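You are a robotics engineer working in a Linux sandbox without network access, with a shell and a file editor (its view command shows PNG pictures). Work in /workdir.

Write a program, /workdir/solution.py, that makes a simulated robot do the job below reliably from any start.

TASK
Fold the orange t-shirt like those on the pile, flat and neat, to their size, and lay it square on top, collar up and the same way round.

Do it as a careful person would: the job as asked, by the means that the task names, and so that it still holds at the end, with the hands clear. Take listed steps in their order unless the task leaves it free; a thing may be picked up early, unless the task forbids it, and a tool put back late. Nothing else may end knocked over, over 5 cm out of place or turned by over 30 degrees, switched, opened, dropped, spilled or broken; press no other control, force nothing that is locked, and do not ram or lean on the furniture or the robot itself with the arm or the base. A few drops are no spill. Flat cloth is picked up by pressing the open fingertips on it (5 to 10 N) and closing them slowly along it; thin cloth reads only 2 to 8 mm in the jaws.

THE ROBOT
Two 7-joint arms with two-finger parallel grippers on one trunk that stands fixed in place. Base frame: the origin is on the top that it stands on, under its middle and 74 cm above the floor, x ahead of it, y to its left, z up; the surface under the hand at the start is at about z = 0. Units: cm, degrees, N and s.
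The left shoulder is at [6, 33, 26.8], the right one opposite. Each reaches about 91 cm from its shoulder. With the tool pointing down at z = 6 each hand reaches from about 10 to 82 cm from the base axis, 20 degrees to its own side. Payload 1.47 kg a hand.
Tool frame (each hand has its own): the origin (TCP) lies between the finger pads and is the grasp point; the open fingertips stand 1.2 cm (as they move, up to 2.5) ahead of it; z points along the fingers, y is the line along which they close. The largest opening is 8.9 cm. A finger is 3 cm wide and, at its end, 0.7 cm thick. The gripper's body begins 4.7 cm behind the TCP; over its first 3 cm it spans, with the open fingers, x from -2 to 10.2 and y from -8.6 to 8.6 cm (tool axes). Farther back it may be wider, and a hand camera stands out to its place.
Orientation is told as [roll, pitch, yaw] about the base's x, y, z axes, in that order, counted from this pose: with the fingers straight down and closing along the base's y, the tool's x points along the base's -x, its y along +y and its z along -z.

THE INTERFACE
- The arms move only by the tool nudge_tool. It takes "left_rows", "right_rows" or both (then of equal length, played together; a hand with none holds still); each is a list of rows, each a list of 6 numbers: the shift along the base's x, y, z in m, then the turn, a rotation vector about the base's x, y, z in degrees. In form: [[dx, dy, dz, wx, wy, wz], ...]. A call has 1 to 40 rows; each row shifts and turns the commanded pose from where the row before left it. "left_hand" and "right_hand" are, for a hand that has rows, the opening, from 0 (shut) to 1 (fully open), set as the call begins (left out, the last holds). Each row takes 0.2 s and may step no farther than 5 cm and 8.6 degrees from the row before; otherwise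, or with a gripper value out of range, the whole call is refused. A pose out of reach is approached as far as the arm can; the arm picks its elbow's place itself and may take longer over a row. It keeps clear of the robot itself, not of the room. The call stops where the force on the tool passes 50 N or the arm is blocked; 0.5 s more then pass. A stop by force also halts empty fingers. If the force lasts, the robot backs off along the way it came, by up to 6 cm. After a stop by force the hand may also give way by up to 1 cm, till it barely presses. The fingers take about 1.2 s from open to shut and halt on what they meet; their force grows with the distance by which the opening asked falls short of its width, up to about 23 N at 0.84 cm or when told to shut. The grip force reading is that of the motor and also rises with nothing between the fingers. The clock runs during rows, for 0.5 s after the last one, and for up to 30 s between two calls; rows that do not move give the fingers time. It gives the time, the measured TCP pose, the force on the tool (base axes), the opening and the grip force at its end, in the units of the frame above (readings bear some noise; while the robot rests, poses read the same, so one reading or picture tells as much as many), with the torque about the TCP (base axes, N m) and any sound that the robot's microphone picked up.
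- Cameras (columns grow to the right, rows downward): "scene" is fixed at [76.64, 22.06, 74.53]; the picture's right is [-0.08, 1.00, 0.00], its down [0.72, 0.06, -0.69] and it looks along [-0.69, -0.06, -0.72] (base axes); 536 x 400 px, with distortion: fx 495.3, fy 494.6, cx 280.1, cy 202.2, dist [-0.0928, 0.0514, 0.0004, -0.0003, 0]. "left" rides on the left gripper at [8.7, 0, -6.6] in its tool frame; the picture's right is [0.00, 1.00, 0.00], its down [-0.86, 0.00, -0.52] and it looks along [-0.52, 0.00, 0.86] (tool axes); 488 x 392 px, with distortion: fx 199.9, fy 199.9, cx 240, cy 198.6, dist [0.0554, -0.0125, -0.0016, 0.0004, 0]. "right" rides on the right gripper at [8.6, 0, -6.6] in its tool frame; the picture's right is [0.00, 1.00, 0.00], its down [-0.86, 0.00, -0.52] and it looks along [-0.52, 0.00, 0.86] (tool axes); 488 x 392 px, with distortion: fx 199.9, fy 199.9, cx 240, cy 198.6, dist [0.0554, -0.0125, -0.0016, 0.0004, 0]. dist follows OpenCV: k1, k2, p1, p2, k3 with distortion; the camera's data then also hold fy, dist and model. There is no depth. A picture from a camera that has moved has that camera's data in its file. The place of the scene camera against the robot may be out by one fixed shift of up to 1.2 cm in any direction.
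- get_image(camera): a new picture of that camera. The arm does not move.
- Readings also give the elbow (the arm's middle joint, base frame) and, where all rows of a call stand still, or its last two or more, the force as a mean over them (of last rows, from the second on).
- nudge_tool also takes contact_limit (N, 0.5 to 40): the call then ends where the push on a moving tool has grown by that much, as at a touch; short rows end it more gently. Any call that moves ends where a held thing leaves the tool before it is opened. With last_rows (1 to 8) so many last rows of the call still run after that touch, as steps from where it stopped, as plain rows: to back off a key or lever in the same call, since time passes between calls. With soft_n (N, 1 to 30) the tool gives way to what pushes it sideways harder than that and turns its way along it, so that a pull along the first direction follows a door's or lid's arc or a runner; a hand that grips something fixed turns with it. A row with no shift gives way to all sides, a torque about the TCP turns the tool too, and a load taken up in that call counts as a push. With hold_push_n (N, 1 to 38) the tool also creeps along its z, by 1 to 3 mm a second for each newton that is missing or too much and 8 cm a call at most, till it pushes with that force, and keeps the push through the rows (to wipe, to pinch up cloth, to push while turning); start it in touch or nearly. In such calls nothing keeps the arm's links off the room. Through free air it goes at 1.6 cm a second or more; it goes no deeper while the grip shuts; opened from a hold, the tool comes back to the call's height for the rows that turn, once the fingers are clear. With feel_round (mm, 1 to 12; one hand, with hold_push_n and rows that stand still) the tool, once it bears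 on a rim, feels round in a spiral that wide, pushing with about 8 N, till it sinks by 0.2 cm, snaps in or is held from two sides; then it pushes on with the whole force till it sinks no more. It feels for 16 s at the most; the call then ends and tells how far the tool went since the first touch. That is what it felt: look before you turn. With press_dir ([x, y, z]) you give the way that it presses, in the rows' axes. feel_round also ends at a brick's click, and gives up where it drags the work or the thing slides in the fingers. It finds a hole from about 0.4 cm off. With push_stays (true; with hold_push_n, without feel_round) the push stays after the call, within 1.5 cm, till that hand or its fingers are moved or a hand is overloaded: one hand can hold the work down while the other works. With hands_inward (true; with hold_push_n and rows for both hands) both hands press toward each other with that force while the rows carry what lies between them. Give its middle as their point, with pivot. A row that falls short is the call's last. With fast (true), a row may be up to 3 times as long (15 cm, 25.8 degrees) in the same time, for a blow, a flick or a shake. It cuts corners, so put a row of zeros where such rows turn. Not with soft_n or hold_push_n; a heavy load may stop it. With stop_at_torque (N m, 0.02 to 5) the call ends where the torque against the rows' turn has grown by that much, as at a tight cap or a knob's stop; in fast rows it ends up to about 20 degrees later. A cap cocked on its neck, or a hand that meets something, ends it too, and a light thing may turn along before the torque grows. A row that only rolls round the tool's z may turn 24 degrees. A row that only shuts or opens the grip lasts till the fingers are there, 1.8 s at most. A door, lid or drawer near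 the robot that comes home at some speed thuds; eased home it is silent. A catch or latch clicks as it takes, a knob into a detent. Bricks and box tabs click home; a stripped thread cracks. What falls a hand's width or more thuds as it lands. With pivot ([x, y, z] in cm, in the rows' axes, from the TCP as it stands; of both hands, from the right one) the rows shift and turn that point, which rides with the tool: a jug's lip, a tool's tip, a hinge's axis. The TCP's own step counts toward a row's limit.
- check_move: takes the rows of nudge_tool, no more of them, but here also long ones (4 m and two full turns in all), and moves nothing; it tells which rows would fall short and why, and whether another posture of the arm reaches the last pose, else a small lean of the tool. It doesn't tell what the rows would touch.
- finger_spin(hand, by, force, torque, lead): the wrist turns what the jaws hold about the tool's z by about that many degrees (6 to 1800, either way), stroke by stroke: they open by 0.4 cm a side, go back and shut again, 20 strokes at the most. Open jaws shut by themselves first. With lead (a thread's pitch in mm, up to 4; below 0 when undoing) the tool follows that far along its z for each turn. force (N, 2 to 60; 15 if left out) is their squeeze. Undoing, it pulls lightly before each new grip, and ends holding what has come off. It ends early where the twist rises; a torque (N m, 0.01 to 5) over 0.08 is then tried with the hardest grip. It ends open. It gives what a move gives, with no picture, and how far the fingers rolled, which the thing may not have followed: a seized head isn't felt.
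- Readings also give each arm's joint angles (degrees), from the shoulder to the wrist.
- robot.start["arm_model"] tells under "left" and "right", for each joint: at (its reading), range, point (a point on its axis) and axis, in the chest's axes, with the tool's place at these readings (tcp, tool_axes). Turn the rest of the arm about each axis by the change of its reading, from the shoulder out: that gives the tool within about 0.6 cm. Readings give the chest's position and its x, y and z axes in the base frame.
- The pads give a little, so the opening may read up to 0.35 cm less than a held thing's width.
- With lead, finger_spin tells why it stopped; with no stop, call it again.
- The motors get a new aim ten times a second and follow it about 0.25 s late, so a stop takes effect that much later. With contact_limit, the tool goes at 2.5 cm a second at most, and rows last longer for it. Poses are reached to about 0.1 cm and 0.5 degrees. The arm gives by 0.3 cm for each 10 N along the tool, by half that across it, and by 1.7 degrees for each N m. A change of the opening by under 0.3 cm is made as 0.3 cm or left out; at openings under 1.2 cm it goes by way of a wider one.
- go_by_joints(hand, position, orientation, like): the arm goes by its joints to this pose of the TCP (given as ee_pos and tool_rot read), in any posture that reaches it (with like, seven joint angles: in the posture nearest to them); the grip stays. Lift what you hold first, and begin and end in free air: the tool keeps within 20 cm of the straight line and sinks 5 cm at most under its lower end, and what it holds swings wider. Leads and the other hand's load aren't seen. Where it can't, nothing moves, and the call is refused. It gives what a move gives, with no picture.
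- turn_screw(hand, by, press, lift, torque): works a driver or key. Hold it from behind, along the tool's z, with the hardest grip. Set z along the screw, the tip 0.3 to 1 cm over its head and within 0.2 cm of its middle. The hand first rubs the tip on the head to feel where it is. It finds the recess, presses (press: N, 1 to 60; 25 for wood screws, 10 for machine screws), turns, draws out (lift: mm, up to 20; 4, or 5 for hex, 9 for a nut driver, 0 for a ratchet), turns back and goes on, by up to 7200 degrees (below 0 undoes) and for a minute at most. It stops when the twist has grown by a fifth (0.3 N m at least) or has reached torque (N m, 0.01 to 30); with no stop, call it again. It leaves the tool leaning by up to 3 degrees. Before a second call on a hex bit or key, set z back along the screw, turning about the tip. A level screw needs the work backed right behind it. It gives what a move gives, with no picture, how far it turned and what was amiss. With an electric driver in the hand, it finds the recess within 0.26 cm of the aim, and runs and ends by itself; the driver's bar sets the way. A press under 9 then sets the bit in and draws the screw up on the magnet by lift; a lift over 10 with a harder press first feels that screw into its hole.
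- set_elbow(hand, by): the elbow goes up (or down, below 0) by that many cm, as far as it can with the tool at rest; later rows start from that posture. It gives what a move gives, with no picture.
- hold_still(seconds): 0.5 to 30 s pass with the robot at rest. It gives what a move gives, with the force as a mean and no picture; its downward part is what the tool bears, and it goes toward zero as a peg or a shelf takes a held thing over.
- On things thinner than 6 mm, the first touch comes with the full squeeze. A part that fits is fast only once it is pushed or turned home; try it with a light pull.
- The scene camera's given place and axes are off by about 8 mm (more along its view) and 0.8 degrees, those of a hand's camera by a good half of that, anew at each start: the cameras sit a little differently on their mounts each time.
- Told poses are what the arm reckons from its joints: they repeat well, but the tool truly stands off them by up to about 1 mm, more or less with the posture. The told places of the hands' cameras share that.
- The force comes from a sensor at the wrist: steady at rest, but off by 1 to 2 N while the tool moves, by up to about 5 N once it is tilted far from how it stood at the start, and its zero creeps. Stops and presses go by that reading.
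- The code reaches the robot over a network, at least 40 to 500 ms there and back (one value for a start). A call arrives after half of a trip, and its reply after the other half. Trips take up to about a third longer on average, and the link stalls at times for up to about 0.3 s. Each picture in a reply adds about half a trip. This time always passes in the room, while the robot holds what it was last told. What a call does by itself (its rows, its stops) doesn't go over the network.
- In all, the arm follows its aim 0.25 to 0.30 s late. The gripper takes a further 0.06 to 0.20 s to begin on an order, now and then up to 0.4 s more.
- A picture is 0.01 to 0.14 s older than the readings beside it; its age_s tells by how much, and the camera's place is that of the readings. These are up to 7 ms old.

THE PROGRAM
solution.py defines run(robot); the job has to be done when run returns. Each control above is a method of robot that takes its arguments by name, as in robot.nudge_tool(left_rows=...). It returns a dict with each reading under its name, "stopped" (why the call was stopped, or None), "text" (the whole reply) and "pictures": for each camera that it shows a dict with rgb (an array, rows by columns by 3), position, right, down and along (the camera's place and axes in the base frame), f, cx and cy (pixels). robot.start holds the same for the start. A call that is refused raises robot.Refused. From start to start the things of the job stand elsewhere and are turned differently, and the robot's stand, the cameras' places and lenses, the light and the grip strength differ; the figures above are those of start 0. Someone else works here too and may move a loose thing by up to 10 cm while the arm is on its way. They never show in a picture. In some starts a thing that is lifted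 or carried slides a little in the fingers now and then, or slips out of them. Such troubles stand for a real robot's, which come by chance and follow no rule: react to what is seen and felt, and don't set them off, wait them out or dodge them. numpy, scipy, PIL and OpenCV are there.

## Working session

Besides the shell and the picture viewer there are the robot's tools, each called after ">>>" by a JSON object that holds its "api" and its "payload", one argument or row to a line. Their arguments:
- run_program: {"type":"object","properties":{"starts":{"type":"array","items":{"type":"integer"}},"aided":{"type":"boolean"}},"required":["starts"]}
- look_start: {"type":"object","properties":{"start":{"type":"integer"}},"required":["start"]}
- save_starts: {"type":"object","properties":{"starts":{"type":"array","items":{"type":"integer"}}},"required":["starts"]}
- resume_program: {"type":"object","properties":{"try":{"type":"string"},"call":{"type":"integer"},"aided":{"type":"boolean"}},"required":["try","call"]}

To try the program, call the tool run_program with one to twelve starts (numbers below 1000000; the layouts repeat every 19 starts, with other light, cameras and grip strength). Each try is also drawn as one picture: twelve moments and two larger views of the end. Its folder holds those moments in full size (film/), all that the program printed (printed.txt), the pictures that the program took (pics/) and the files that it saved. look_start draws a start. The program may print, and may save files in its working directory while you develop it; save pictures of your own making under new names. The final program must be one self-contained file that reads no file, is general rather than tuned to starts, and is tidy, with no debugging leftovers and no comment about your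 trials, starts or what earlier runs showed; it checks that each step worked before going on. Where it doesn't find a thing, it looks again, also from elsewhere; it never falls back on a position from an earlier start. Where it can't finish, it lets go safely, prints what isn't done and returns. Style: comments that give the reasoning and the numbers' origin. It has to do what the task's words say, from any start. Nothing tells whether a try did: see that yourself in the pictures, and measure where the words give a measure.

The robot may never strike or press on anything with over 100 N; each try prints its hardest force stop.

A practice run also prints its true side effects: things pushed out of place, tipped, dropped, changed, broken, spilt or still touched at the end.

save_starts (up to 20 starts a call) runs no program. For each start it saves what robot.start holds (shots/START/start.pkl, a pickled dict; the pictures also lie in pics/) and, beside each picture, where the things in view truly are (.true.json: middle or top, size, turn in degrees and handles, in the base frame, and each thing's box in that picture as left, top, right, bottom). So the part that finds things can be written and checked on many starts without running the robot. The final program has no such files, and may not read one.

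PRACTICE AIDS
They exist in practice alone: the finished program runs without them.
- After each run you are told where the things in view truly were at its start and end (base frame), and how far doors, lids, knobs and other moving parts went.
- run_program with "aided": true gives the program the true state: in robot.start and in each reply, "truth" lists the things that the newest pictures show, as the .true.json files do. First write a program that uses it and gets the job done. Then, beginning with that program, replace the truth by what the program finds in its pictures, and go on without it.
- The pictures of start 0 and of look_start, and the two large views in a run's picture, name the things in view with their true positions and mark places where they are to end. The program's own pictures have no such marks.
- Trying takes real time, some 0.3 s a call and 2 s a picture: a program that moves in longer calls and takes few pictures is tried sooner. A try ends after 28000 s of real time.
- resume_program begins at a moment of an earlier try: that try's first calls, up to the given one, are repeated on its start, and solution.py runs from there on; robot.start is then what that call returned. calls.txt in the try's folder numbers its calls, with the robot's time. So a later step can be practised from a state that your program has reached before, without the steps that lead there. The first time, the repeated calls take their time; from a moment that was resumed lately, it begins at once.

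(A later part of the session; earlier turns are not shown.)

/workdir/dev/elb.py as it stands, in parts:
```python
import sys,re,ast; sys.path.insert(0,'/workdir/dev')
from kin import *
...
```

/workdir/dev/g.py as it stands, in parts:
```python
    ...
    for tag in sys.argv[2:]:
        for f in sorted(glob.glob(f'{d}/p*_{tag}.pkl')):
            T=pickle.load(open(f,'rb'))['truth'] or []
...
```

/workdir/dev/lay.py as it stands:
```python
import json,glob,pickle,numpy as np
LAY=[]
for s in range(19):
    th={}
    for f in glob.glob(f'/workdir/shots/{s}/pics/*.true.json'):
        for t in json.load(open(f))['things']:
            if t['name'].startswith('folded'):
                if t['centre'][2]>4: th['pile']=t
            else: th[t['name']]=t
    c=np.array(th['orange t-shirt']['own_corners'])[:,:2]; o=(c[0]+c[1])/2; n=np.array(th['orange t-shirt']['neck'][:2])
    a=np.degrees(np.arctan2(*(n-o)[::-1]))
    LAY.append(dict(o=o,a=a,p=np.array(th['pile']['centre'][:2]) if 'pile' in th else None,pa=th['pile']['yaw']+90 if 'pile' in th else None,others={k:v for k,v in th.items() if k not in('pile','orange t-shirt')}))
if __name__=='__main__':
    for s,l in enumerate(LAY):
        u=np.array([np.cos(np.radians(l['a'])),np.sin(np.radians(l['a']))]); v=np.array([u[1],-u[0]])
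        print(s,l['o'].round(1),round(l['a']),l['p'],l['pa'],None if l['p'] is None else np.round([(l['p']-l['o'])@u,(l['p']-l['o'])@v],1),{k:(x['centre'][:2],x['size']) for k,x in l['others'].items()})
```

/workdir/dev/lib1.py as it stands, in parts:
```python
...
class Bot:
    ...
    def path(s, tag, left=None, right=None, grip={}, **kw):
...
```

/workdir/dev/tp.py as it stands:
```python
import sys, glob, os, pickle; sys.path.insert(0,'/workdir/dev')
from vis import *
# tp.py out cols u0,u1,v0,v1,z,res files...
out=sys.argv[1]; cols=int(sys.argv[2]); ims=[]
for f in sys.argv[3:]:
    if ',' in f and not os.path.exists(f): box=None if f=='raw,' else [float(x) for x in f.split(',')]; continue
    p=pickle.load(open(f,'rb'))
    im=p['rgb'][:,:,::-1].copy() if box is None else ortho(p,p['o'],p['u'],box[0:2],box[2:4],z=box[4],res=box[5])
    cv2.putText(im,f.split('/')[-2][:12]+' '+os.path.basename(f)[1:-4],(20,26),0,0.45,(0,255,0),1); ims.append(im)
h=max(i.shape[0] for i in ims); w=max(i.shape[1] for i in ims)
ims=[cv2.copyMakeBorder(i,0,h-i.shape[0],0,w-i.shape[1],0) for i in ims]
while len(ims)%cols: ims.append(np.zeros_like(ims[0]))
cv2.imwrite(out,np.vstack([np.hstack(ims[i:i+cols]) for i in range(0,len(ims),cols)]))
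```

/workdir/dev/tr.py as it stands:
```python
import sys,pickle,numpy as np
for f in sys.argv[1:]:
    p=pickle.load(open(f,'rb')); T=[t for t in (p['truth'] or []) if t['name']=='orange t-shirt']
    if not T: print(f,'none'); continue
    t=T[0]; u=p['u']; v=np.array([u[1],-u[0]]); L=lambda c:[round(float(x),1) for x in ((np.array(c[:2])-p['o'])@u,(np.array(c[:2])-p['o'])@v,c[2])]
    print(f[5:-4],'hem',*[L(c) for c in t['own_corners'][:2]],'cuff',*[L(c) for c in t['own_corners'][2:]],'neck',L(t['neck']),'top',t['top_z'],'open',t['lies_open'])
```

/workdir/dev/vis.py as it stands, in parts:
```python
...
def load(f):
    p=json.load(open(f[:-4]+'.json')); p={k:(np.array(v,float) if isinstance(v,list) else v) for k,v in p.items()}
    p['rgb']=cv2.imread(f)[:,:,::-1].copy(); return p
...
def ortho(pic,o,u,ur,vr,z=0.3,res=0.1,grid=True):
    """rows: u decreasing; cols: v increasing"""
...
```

```bash
cd /workdir && python dev/tp.py tmp/b.png 4 raw, $(for s in 3 13 6 9; do ls runs/022_start$s/*_top4.pkl runs/022_start$s/p09*_hover.pkl runs/022_start$s/*_edgeL.pkl runs/022_start$s/*_laidL.pkl; done); tail -50 runs/022_start13/log.txt | cut -c1-200
```

```text
[85] t=154.8 real=1607 rows=5 open=None {} 
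     l [46.2, 25.3, 13.0, -132.7, -0.3, -0.0] F [0.2, -0.3, 0.0] w 5.0 g 0.0 q [1, -5, 8, 136, 1, 49, 57]
     r [28.1, 5.6, 13.0, -133.0, -0.0, 0.1] F [0.3, -0.5, -0.5] w 4.96 g 0.0 q [38, 0, 21, 129, 0, 50, 13]
[86] t=156.6 real=1609 rows=6 open=8.9 {} 
     l [52.0, 44.0, 20.0, -132.9, 0.1, 0.1] F [-0.2, -0.3, -0.2] w 8.88 g 0.1 q [-9, 0, -4, 116, 0, 62, 33]
     r [28.1, 5.7, 14.0, -133.1, 0.1, 0.1] F [0.2, -0.3, -0.1] w 8.88 g 0.0 q [38, 0, 21, 128, 0, 51, 13]
[87] t=158.1 real=1611 rows=4 open=8.9 {} 
     r [37.2, 12.0, 20.9, -135.1, 10.3, 10.5] F [0.0, 0.0, 0.1] w 8.88 g 0.1 q [36, 3, 19, 116, -5, 45, 14]
[88] pic right top4
PACKET top4 [37.02, 15.51] 315.92 size 17.78 21.0 fill 0.9 print [-0.75, -0.27] 28.299999237060547
[89] t=160.5 real=1617 rows=8 open=8.9 {} 
     r [58.0, 8.0, 30.0, -109.9, 20.5, 56.7] F [-0.2, -0.2, 0.3] w 8.88 g 0.1 q [19, 8, 12, 111, 78, 32, -100]
[90] elbow 161.4 [-9.2, 0.7, -4.1, 116.6, -0.2, 62.4, 33.9] None
[91] t=163.6 real=1621 rows=8 open=3.6 {} 
     l [30.4, 21.8, 8.0, -134.3, -9.5, 4.7] F [0.1, -0.1, 0.5] w 3.56 g 0.1 q [3, -20, 21, 156, 8, 53, 63]
[92] t=164.7 real=1623 rows=2 open=3.6 {} 
     l [30.5, 22.0, 4.6, -134.1, 0.1, -0.1] F [0.0, -0.3, 0.1] w 3.56 g 0.0 q [6, -23, 20, 168, 14, 34, 60]
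[93] pic left hover
share left 0.62
[94] t=165.7 real=1630 rows=1 open=None {} 
     l [30.4, 21.8, 2.6, -134.1, 0.1, -0.1] F [-0.3, -0.3, 0.3] w 3.56 g 0.1 q [6, -18, 21, 169, 14, 28, 60]
[95] t=168.3 real=1677 rows=10 open=None {'hold_push_n': 8} 
     l [30.6, 21.7, 0.4, -134.2, 0.4, -0.3] F [-0.8, -1.3, 5.8] w 3.6 g 1.3 q [5, -11, 23, 169, 13, 21, 61]
[96] t=170.7 real=1725 rows=2 open=0.0 {'hold_push_n': 8} 
     l [30.6, 21.7, 0.4, -134.1, 0.4, -0.3] F [-1.3, -0.3, 8.1] w 0.44 g 28.1 q [5, -11, 23, 169, 12, 21, 61]
[97] t=171.5 real=1737 rows=1 open=None {} 
     l [30.6, 21.7, 0.4, -134.1, 0.4, -0.3] F [-1.2, -0.3, 8.1] w 0.44 g 28.9 q [5, -11, 23, 169, 12, 21, 61]
PINCH [0.44]
[98] t=176.6 real=1805 rows=22 open=None {} 
     l [38.1, 52.5, 4.7, -192.4, 0.0, 0.2] F [-0.4, -0.4, -0.1] w 0.4 g 28.4 q [-9, -1, -21, 147, -1, 33, -42]
[99] pic right way
[100] t=179.8 real=1854 rows=12 open=None {} 
     l [47.3, 38.2, 8.9, -282.9, 0.0, 0.1] F [-0.1, 0.1, -0.2] w 0.4 g 27.9 q [1, 0, -8, 137, 0, 42, -109]
[101] pic right edge
[102] pic left edgeL
[103] t=183.5 real=1897 rows=10 open=None {} 
     l [60.0, 35.2, 13.3, -283.2, 0.0, 0.0] F [-0.5, -0.3, -0.3] w 0.4 g 28.1 q [2, 17, -5, 106, 1, 56, -106]
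[104] pic right mid
[105] t=185.8 real=1917 rows=7 open=None {} 
     l [68.5, 33.2, 8.4, -283.1, 0.3, 0.1] F [-0.4, 0.1, -0.4] w 0.4 g 28.1 q [2, 36, -3, 85, 2, 57, -104]
[106] pic left laidL
[107] t=187.6 real=1929 rows=1 open=5.0 {} 
     l [68.5, 33.2, 8.4, -283.1, 0.2, -0.1] F [-0.1, -0.2, 0.0] w 4.96 g 0.0 q [2, 36, -3, 85, 2, 57, -105]
[108] t=188.8 real=1932 rows=3 open=None {} 
     l [69.4, 33.0, 10.4, -283.1, 0.3, -0.2] F [0.0, -0.1, 0.2] w 4.96 g 0.0 q [2, 37, -3, 81, 2, 61, -104]
[109] t=191.4 real=1934 rows=6 open=8.9 {} 
     l [60.0, 41.3, 22.9, -270.2, -0.3, -14.9] F [-0.1, -0.3, 0.2] w 8.88 g 0.1 q [-11, 17, -4, 90, 16, 76, -110]
[110] pic left end
END u -11.21 10.8 v -8.06 10.99
[111] pic right endR
```

View /workdir/tmp/b.png

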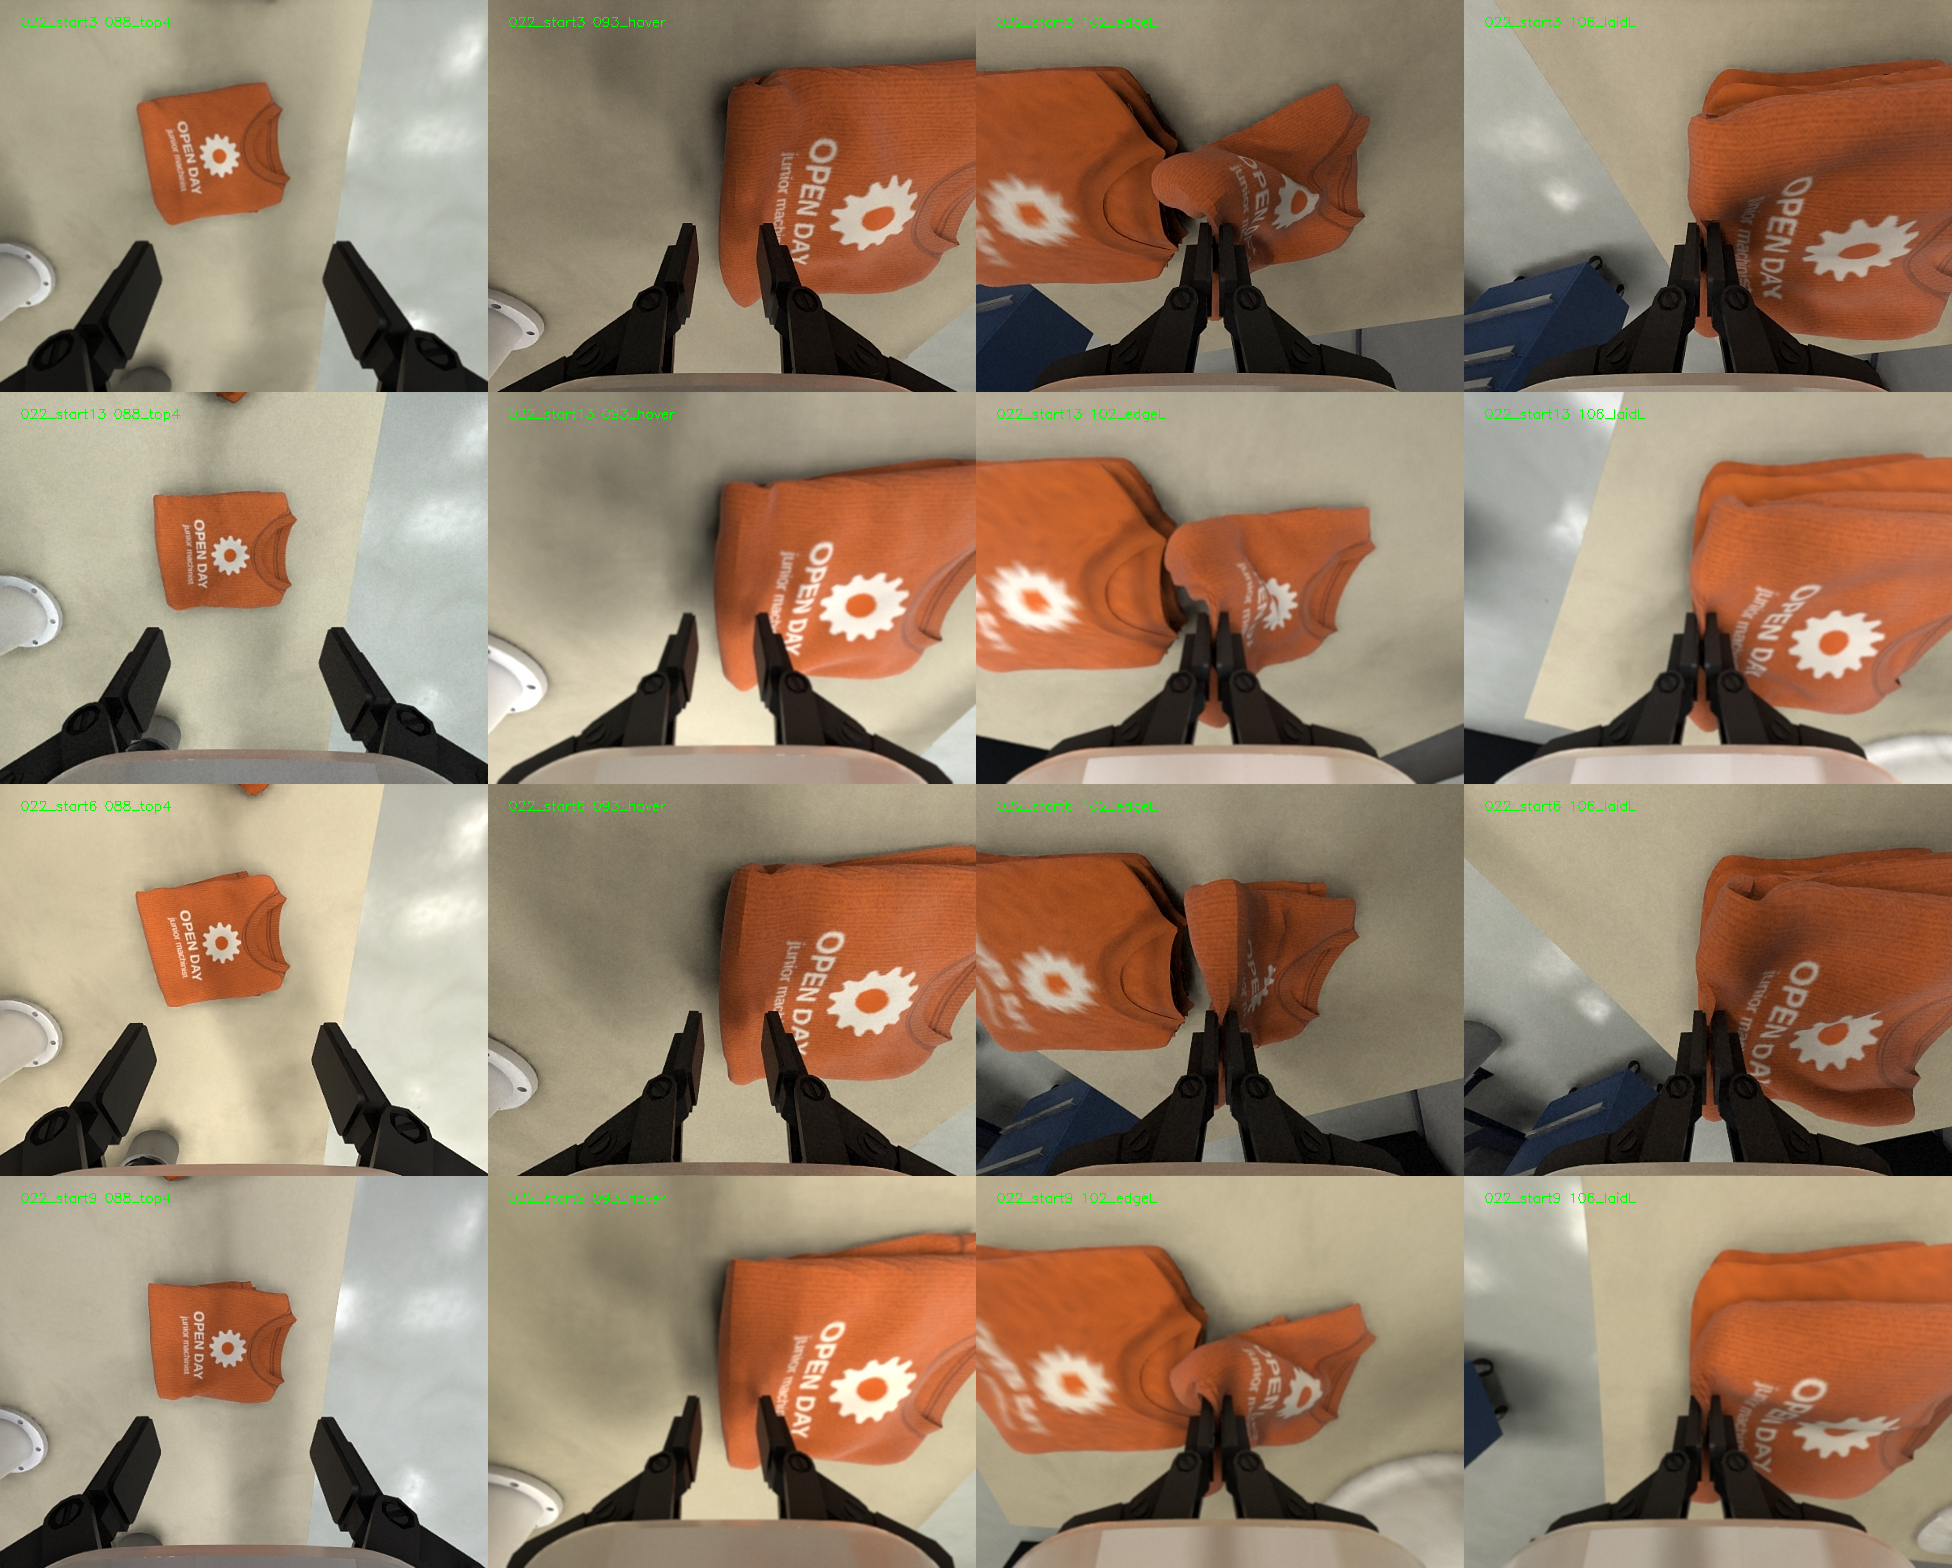

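```bash
cd /workdir && cat > dev/h.py <<'E'
# h.py RUNNO : the packet's axis against the left hand's during the drag
import sys,glob,pickle,numpy as np,re,ast
def U(a): return np.array([np.cos(np.radians(a)),np.sin(np.radians(a))])
for d in sorted(glob.glob(f'/workdir/runs/{sys.argv[1]}_start*'),key=lambda s:int(s.split('start')[1])):
    L=open(d+'/log.txt').read().split('\n'); hand=None; out=[]; on=False
    for l in L:
        if 'elbow' in l: on=True
        m=re.match(r'\s+l (\[.*?\])',l)
        if m: hand=ast.literal_eval(m.group(1))
        m=re.match(r'\[(\d+)\] pic \w+ (\w+)',l)
        if m and on and m.group(2) in sys.argv[2:]:
            T=pickle.load(open(f'{d}/p{int(m.group(1)):03d}_{m.group(2)}.pkl','rb'))['truth'] or []
            S=[t for t in T if t['name']=='orange t-shirt']
            if not S: continue
            t=S[0]; u,v=U(hand[3]+90),U(hand[3]); q=lambda c:((np.array(c[:2])-hand[:2])@u,(np.array(c[:2])-hand[:2])@v)
            hem=np.mean(t['own_corners'][:2],0)
            out.append('%s n(%4.1f %4.1f) h(%4.1f %4.1f) c(%4.1f %4.1f)'%(m.group(2),*q(t['neck']),*q(hem),*q(t['centre'])))
    print(d.split('start')[1].rjust(3),' | '.join(out))
E
python dev/h.py 022 hover way edge laidL
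```

```text
  1 hover n(18.4  0.7) h(16.5  0.6) c( 7.8  0.0) | way n(16.8  2.4) h(15.3  1.8) c( 6.6  0.8) | edge n(13.2  2.5) h(11.3  2.0) c( 4.0  1.0) | laidL n(17.5  2.3) h(16.5  1.6) c( 7.6  0.8)
  3 hover n(18.7 -0.4) h(15.7  0.4) c( 8.0  0.1) | way n(17.5 -0.7) h(14.7  0.2) c( 6.8  0.1) | edge n(13.4 -0.4) h(10.5  0.6) c( 4.0  1.3) | laidL n(18.2  0.2) h(15.8  1.1) c( 7.7  0.5)
  5 hover n(19.0  0.2) h(15.8  0.4) c( 8.2 -0.0) | way n(18.3  0.1) h(15.3  0.3) c( 7.5 -0.1) | edge n(13.6 -1.3) h(10.2  1.0) c( 4.4  1.3) | laidL n(18.4 -0.1) h(15.8  0.4) c( 7.8  0.3)
  6 hover n(18.6  0.3) h(15.7  0.8) c( 7.7 -0.1) | way n(17.1  2.0) h(15.1  1.7) c( 6.8  0.5) | edge n(11.8  2.5) h( 9.1  2.5) c( 3.0  0.9) | laidL n(17.6  2.5) h(16.1  1.1) c( 7.5  0.3)
  7 hover n(18.5 -0.0) h(16.2  0.1) c( 7.9 -0.1) | way n(16.7  1.3) h(15.3  0.8) c( 6.7  0.4) | edge n(12.3 -0.8) h(10.5 -0.8) c( 3.4  0.3) | laidL n(17.4  1.7) h(16.6  0.4) c( 7.6  0.5)
  8 
  9 hover n(19.3  0.6) h(15.1 -0.4) c( 8.1 -0.3) | way n(17.4  2.3) h(13.2  0.8) c( 6.3  0.5) | edge n(14.5  3.7) h( 9.3  3.3) c( 4.2  2.5) | laidL n(18.1  2.3) h(14.5  1.4) c( 7.2  1.2)
 12 hover n(18.3 -0.3) h(16.2 -0.3) c( 7.8 -0.3) | way n(16.7  1.2) h(15.2  0.7) c( 6.6  0.4) | edge n(13.0  1.4) h(10.7  1.5) c( 3.8  1.9) | laidL n(17.0  1.8) h(16.1  0.8) c( 7.2  1.0)
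 13 hover n(18.7  0.2) h(15.2  0.1) c( 7.8 -0.0) | way n(16.9  2.9) h(13.8  2.0) c( 6.5  0.9) | edge n(13.6  2.9) h( 9.9  2.6) c( 3.9  1.9) | laidL n(17.8  3.3) h(15.4  2.0) c( 7.4  1.0)
 15 hover n(18.8 -0.5) h(16.0  0.0) c( 8.2 -0.5) | way n(17.5  0.2) h(14.8  0.6) c( 6.8 -0.0) | edge n(10.9  2.2) h( 7.6  2.8) c( 2.4  1.3) | laidL n(18.2  1.6) h(16.0  0.8) c( 7.7  0.3)
 16 hover n(18.6  0.1) h(16.2  1.0) c( 7.9 -0.2) | way n(17.8  2.1) h(16.1  2.4) c( 7.4  0.7) | edge n(13.9  0.9) h(11.6  1.8) c( 4.4  1.8) | laidL n(17.7  2.5) h(16.8  2.8) c( 7.8  1.1)
 18 hover n(17.8 -1.2) h(16.5  1.2) c( 7.6  0.0) | way n(16.7 -0.7) h(15.5  1.5) c( 6.5  0.4) | edge n(13.3 -0.3) h(12.0  2.0) c( 4.0  0.8) | laidL n(17.3  0.6) h(16.4  2.0) c( 7.3  0.7)
```

```bash
cd /workdir && cat > dev/pk.py <<'E'
# pk.py out RUNNO cols z tag [tag...] : top views, each centred and squared on the packet by the log
import sys, glob, os, pickle,re,ast; sys.path.insert(0,'/workdir/dev')
from vis import *
out,run,cols,z=sys.argv[1],sys.argv[2],int(sys.argv[3]),float(sys.argv[4]); ims=[]
for d in sorted(glob.glob(f'/workdir/runs/{run}_start*'),key=lambda s:int(s.split('start')[1])):
    log=open(d+'/log.txt').read()
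    for tag in sys.argv[5:]:
        m=re.findall(r'PACKET %s (\[.*?\]) (\S+)'%tag,log); f=sorted(glob.glob(f'{d}/p*_{tag}.pkl'))
        if not m or not f: continue
        p=pickle.load(open(f[-1],'rb')); a=np.radians(float(m[-1][1]))
        im=ortho(p,np.array(ast.literal_eval(m[-1][0])),np.array([np.cos(a),np.sin(a)]),(-13,13),(-12,12),z=z,res=0.085)
        cv2.putText(im,d.split('start')[1]+' '+tag,(20,26),0,0.45,(0,255,0),1); ims.append(im)
while len(ims)%cols: ims.append(np.zeros_like(ims[0]))
cv2.imwrite(out,np.vstack([np.hstack(ims[i:i+cols]) for i in range(0,len(ims),cols)]))
E
python dev/pk.py tmp/a.png 022 6 1.2 top3 top4; python dev/tr.py runs/022_start*/*_top4.pkl | awk '{print $1, $(NF-2)}' | tr '\n' ' '; grep -h "SHIRT top2" runs/022_start*/log.txt | cut -c1-200
```

```text
022_start1/p088_top4 3.7 022_start12/p087_top4 3.3 022_start13/p088_top4 4.0 022_start15/p088_top4 3.9 022_start16/p088_top4 3.8 022_start18/p088_top4 3.7 022_start3/p088_top4 3.8 022_start5/p088_top4 4.0 022_start6/p088_top4 3.8 022_start7/p088_top4 3.4 022_start9/p088_top4 3.8 SHIRT top2 [47.3, 1.71] 143.02 len 39.32 edges- [8.54, 8.85, 9.0, 8.82, 8.61] edges+ [8.0, 8.42, 8.55, 8.31, 8.19]
SHIRT top2 [47.98, -1.89] 135.87 len 39.27 edges- [8.45, 8.78, 8.89, 8.73, 8.43] edges+ [8.28, 8.78, 8.67, 8.38, 8.2]
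SHIRT top2 [43.74, -0.7] 136.82 len 39.08 edges- [8.15, 8.32, 8.39, 8.48, 8.17] edges+ [8.14, 8.5, 8.57, 8.41, 8.32]
SHIRT top2 [45.12, -2.44] 138.9 len 39.21 edges- [8.19, 8.45, 8.5, 8.58, 8.36] edges+ [7.98, 8.52, 8.59, 8.36, 8.21]
SHIRT top2 [48.44, 0.35] 129.81 len 39.26 edges- [8.54, 8.78, 8.97, 8.98, 8.85] edges+ [8.22, 8.45, 8.43, 8.35, 8.24]
SHIRT top2 [46.53, 0.92] 138.21 len 39.14 edges- [8.57, 8.66, 8.71, 8.73, 8.52] edges+ [8.29, 8.64, 8.67, 8.44, 8.31]
SHIRT top2 [49.4, 2.32] 138.9 len 39.08 edges- [8.23, 8.74, 8.82, 8.78, 8.54] edges+ [8.17, 8.6, 8.65, 8.5, 8.41]
SHIRT top2 [48.0, 5.5] 135.48 len 39.21 edges- [8.94, 9.12, 9.02, 8.88, 8.61] edges+ [8.35, 8.6, 8.59, 8.38, 8.3]
SHIRT top2 [45.07, 0.48] 139.45 len 39.4 edges- [8.82, 8.95, 9.01, 8.83, 8.62] edges+ [8.25, 8.64, 8.64, 8.38, 8.2]
SHIRT top2 [48.49, 5.22] 145.88 len 39.14 edges- [8.58, 8.77, 8.85, 8.66, 8.46] edges+ [8.57, 8.93, 9.0, 8.66, 8.53]
SHIRT top2 [48.28, -0.59] 137.61 len 39.17 edges- [8.5, 8.81, 9.03, 8.96, 8.77] edges+ [7.84, 8.14, 8.26, 8.14, 8.01]
```

View /workdir/tmp/a.png

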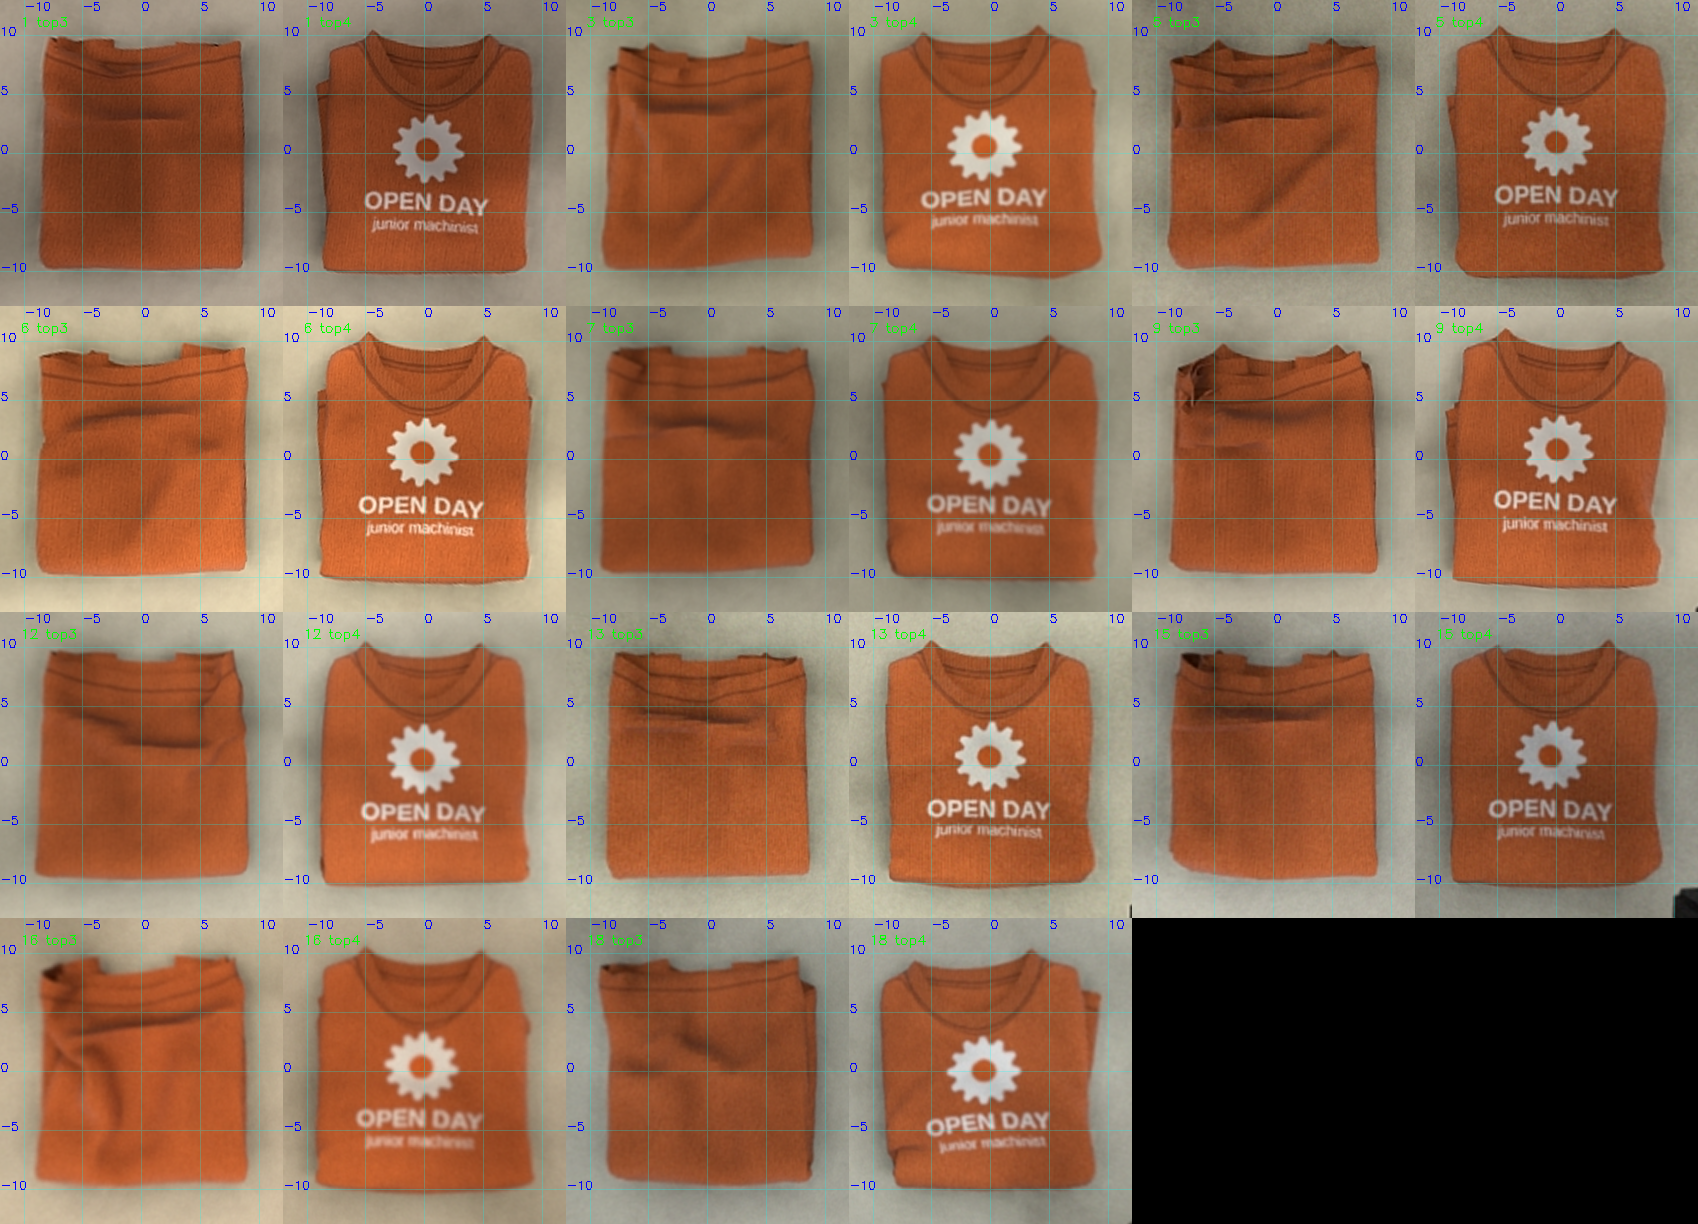

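```bash
cd /workdir && python dev/tp.py tmp/b.png 4 raw, $(for s in 1 5 7 12 15 16 18 6; do ls runs/022_start$s/*_edgeL.pkl runs/022_start$s/*_laidL.pkl; done); python - <<'E'
import cv2
im=cv2.imread('/workdir/tmp/b.png'); cv2.imwrite('/workdir/tmp/b.png',cv2.resize(im,None,fx=0.75,fy=0.75,interpolation=cv2.INTER_AREA))
E
python dev/lay.py 2>&1 | head -30; cat dev/kin.py | head -60
```

```text
0 [45.2  2.3] 138 [65.9 45.1] 124.0 [13.2 45.6] {}
1 [46.6  1.8] 143 [66.7 46. ] 110.0 [10.8 47.4] {'hard hat': ([46.6, 87.7], [22.5, 28.6, 14.0])}
2 [46.2  2.2] 140 [63.5 45. ] 133.0 [13.9 44. ] {}
3 [48.6  2.1] 138 [68.2 40.9] 116.0 [11.4 42. ] {'hard hat': ([46.7, 87.7], [22.5, 28.6, 14.0])}
4 [42.6 -3.4] 127 [59.7 40.7] 109.0 [24.7 40.4] {}
5 [47.6  5.6] 135 [61.9 43.8] 107.0 [17.  37.2] {'hard hat': ([46.7, 87.7], [22.5, 28.6, 14.0])}
6 [44.4  0.8] 139 [63.3 38.9] 104.0 [10.7 41.2] {'hard hat': ([46.7, 87.7], [22.5, 28.6, 14.0])}
7 [48.1  5.4] 146 [63.  44.6] 155.0 [ 9.9 40.8] {}
8 [48.2  0.2] 133 [65.7 46.2] 125.0 [21.8 44.2] {}
9 [47.4 -0.9] 137 [64.7 41.3] 147.0 [15.9 42.7] {'hard hat': ([46.6, 87.7], [22.5, 28.6, 14.0])}
10 [49.2  2.2] 140 [63.7 42.6] 116.0 [14.9 40.2] {}
11 [46.1  1.6] 138 [64.2 40.9] 108.0 [12.7 41.4] {'hard hat': ([46.6, 87.7], [22.5, 28.6, 14.0])}
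12 [47.4 -2. ] 135 [65.  47.5] 145.0 [22.9 47.2] {}
13 [43.2 -0.7] 136 [59.8 35. ] 167.0 [12.8 37.2] {'hard hat': ([43.1, 84.1], [22.5, 28.6, 14.0])}
14 [45.8 -0.4] 136 [64.7 44.4] 146.0 [17.7 45.3] {'hard hat': ([46.7, 87.7], [22.5, 28.6, 14.0])}
15 [44.5 -2.1] 138 [62.2 41.4] 167.0 [15.7 44.3] {}
16 [47.9  0.3] 130 [63.7 44.5] 152.0 [23.5 40.6] {'hard hat': ([46.7, 87.7], [22.5, 28.6, 14.0])}
17 [46.7  3.4] 141 [60.5 44.2] 143.0 [14.8 40.5] {}
18 [45.7  0.6] 137 [64.7 46.8] 128.0 [17.4 46.8] {'hard hat': ([46.7, 87.7], [22.5, 28.6, 14.0])}
import pickle, numpy as np
from scipy.spatial.transform import Rotation as Rot
from scipy.optimize import least_squares
D=pickle.load(open('/workdir/shots/0/start.pkl','rb')); M=D['arm_model']; CH=np.array([0,0,26.81])
DOWN=np.array([[-1.,0,0],[0,1,0],[0,0,-1]])
def fk(h,q):
    m=M[h]; R=np.eye(3); t=np.zeros(3); pts=[]
    for i in range(7):
        p=np.array(m['point'][i]); a=np.array(m['axis'][i]); a=a/np.linalg.norm(a)
        pts.append(R@p+t+CH)
        r=Rot.from_rotvec(a*np.radians(q[i]-m['at'][i])).as_matrix()
        t=R@(p-r@p)+t; R=R@r
    return R@np.array(m['tcp'])+t+CH, R@np.array(m['tool_axes']).T, np.array(pts)
def ik(h,p,Rm,q0):
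    lo,hi=np.array(M[h]['range']).T; q0=np.clip(q0,lo+1e-3,hi-1e-3)
    def f(q):
        a,B,_=fk(h,q); return np.r_[a-p,Rot.from_matrix(B@(Rm@DOWN).T).as_rotvec(degrees=True)*0.5,(q-q0)*0.001]
    r=least_squares(f,q0,bounds=(lo,hi)); return r.x,np.linalg.norm(r.fun[:6])
if __name__=='__main__':
    print(fk('left',[-13.2, -4.0, 8.3, 162.4, 1.6, 21.6, 131.7])[0], fk('right',[45.8, 50.5, -0.1, 75.7, 0.4, 53.9, -92.6])[0])
    for z in (3,10,20,30):
        print('z',z)
        for r in (12,15,18,20,22,25,30,60,65,70,72,74,76,78):
            q,e=ik('left',np.array([6+r,33,z]),Rot.from_euler('z',-90,degrees=True).as_matrix(),np.array([0,0,0,140,0,40,90.]))
            print(r,np.round(q),round(e,2))
```

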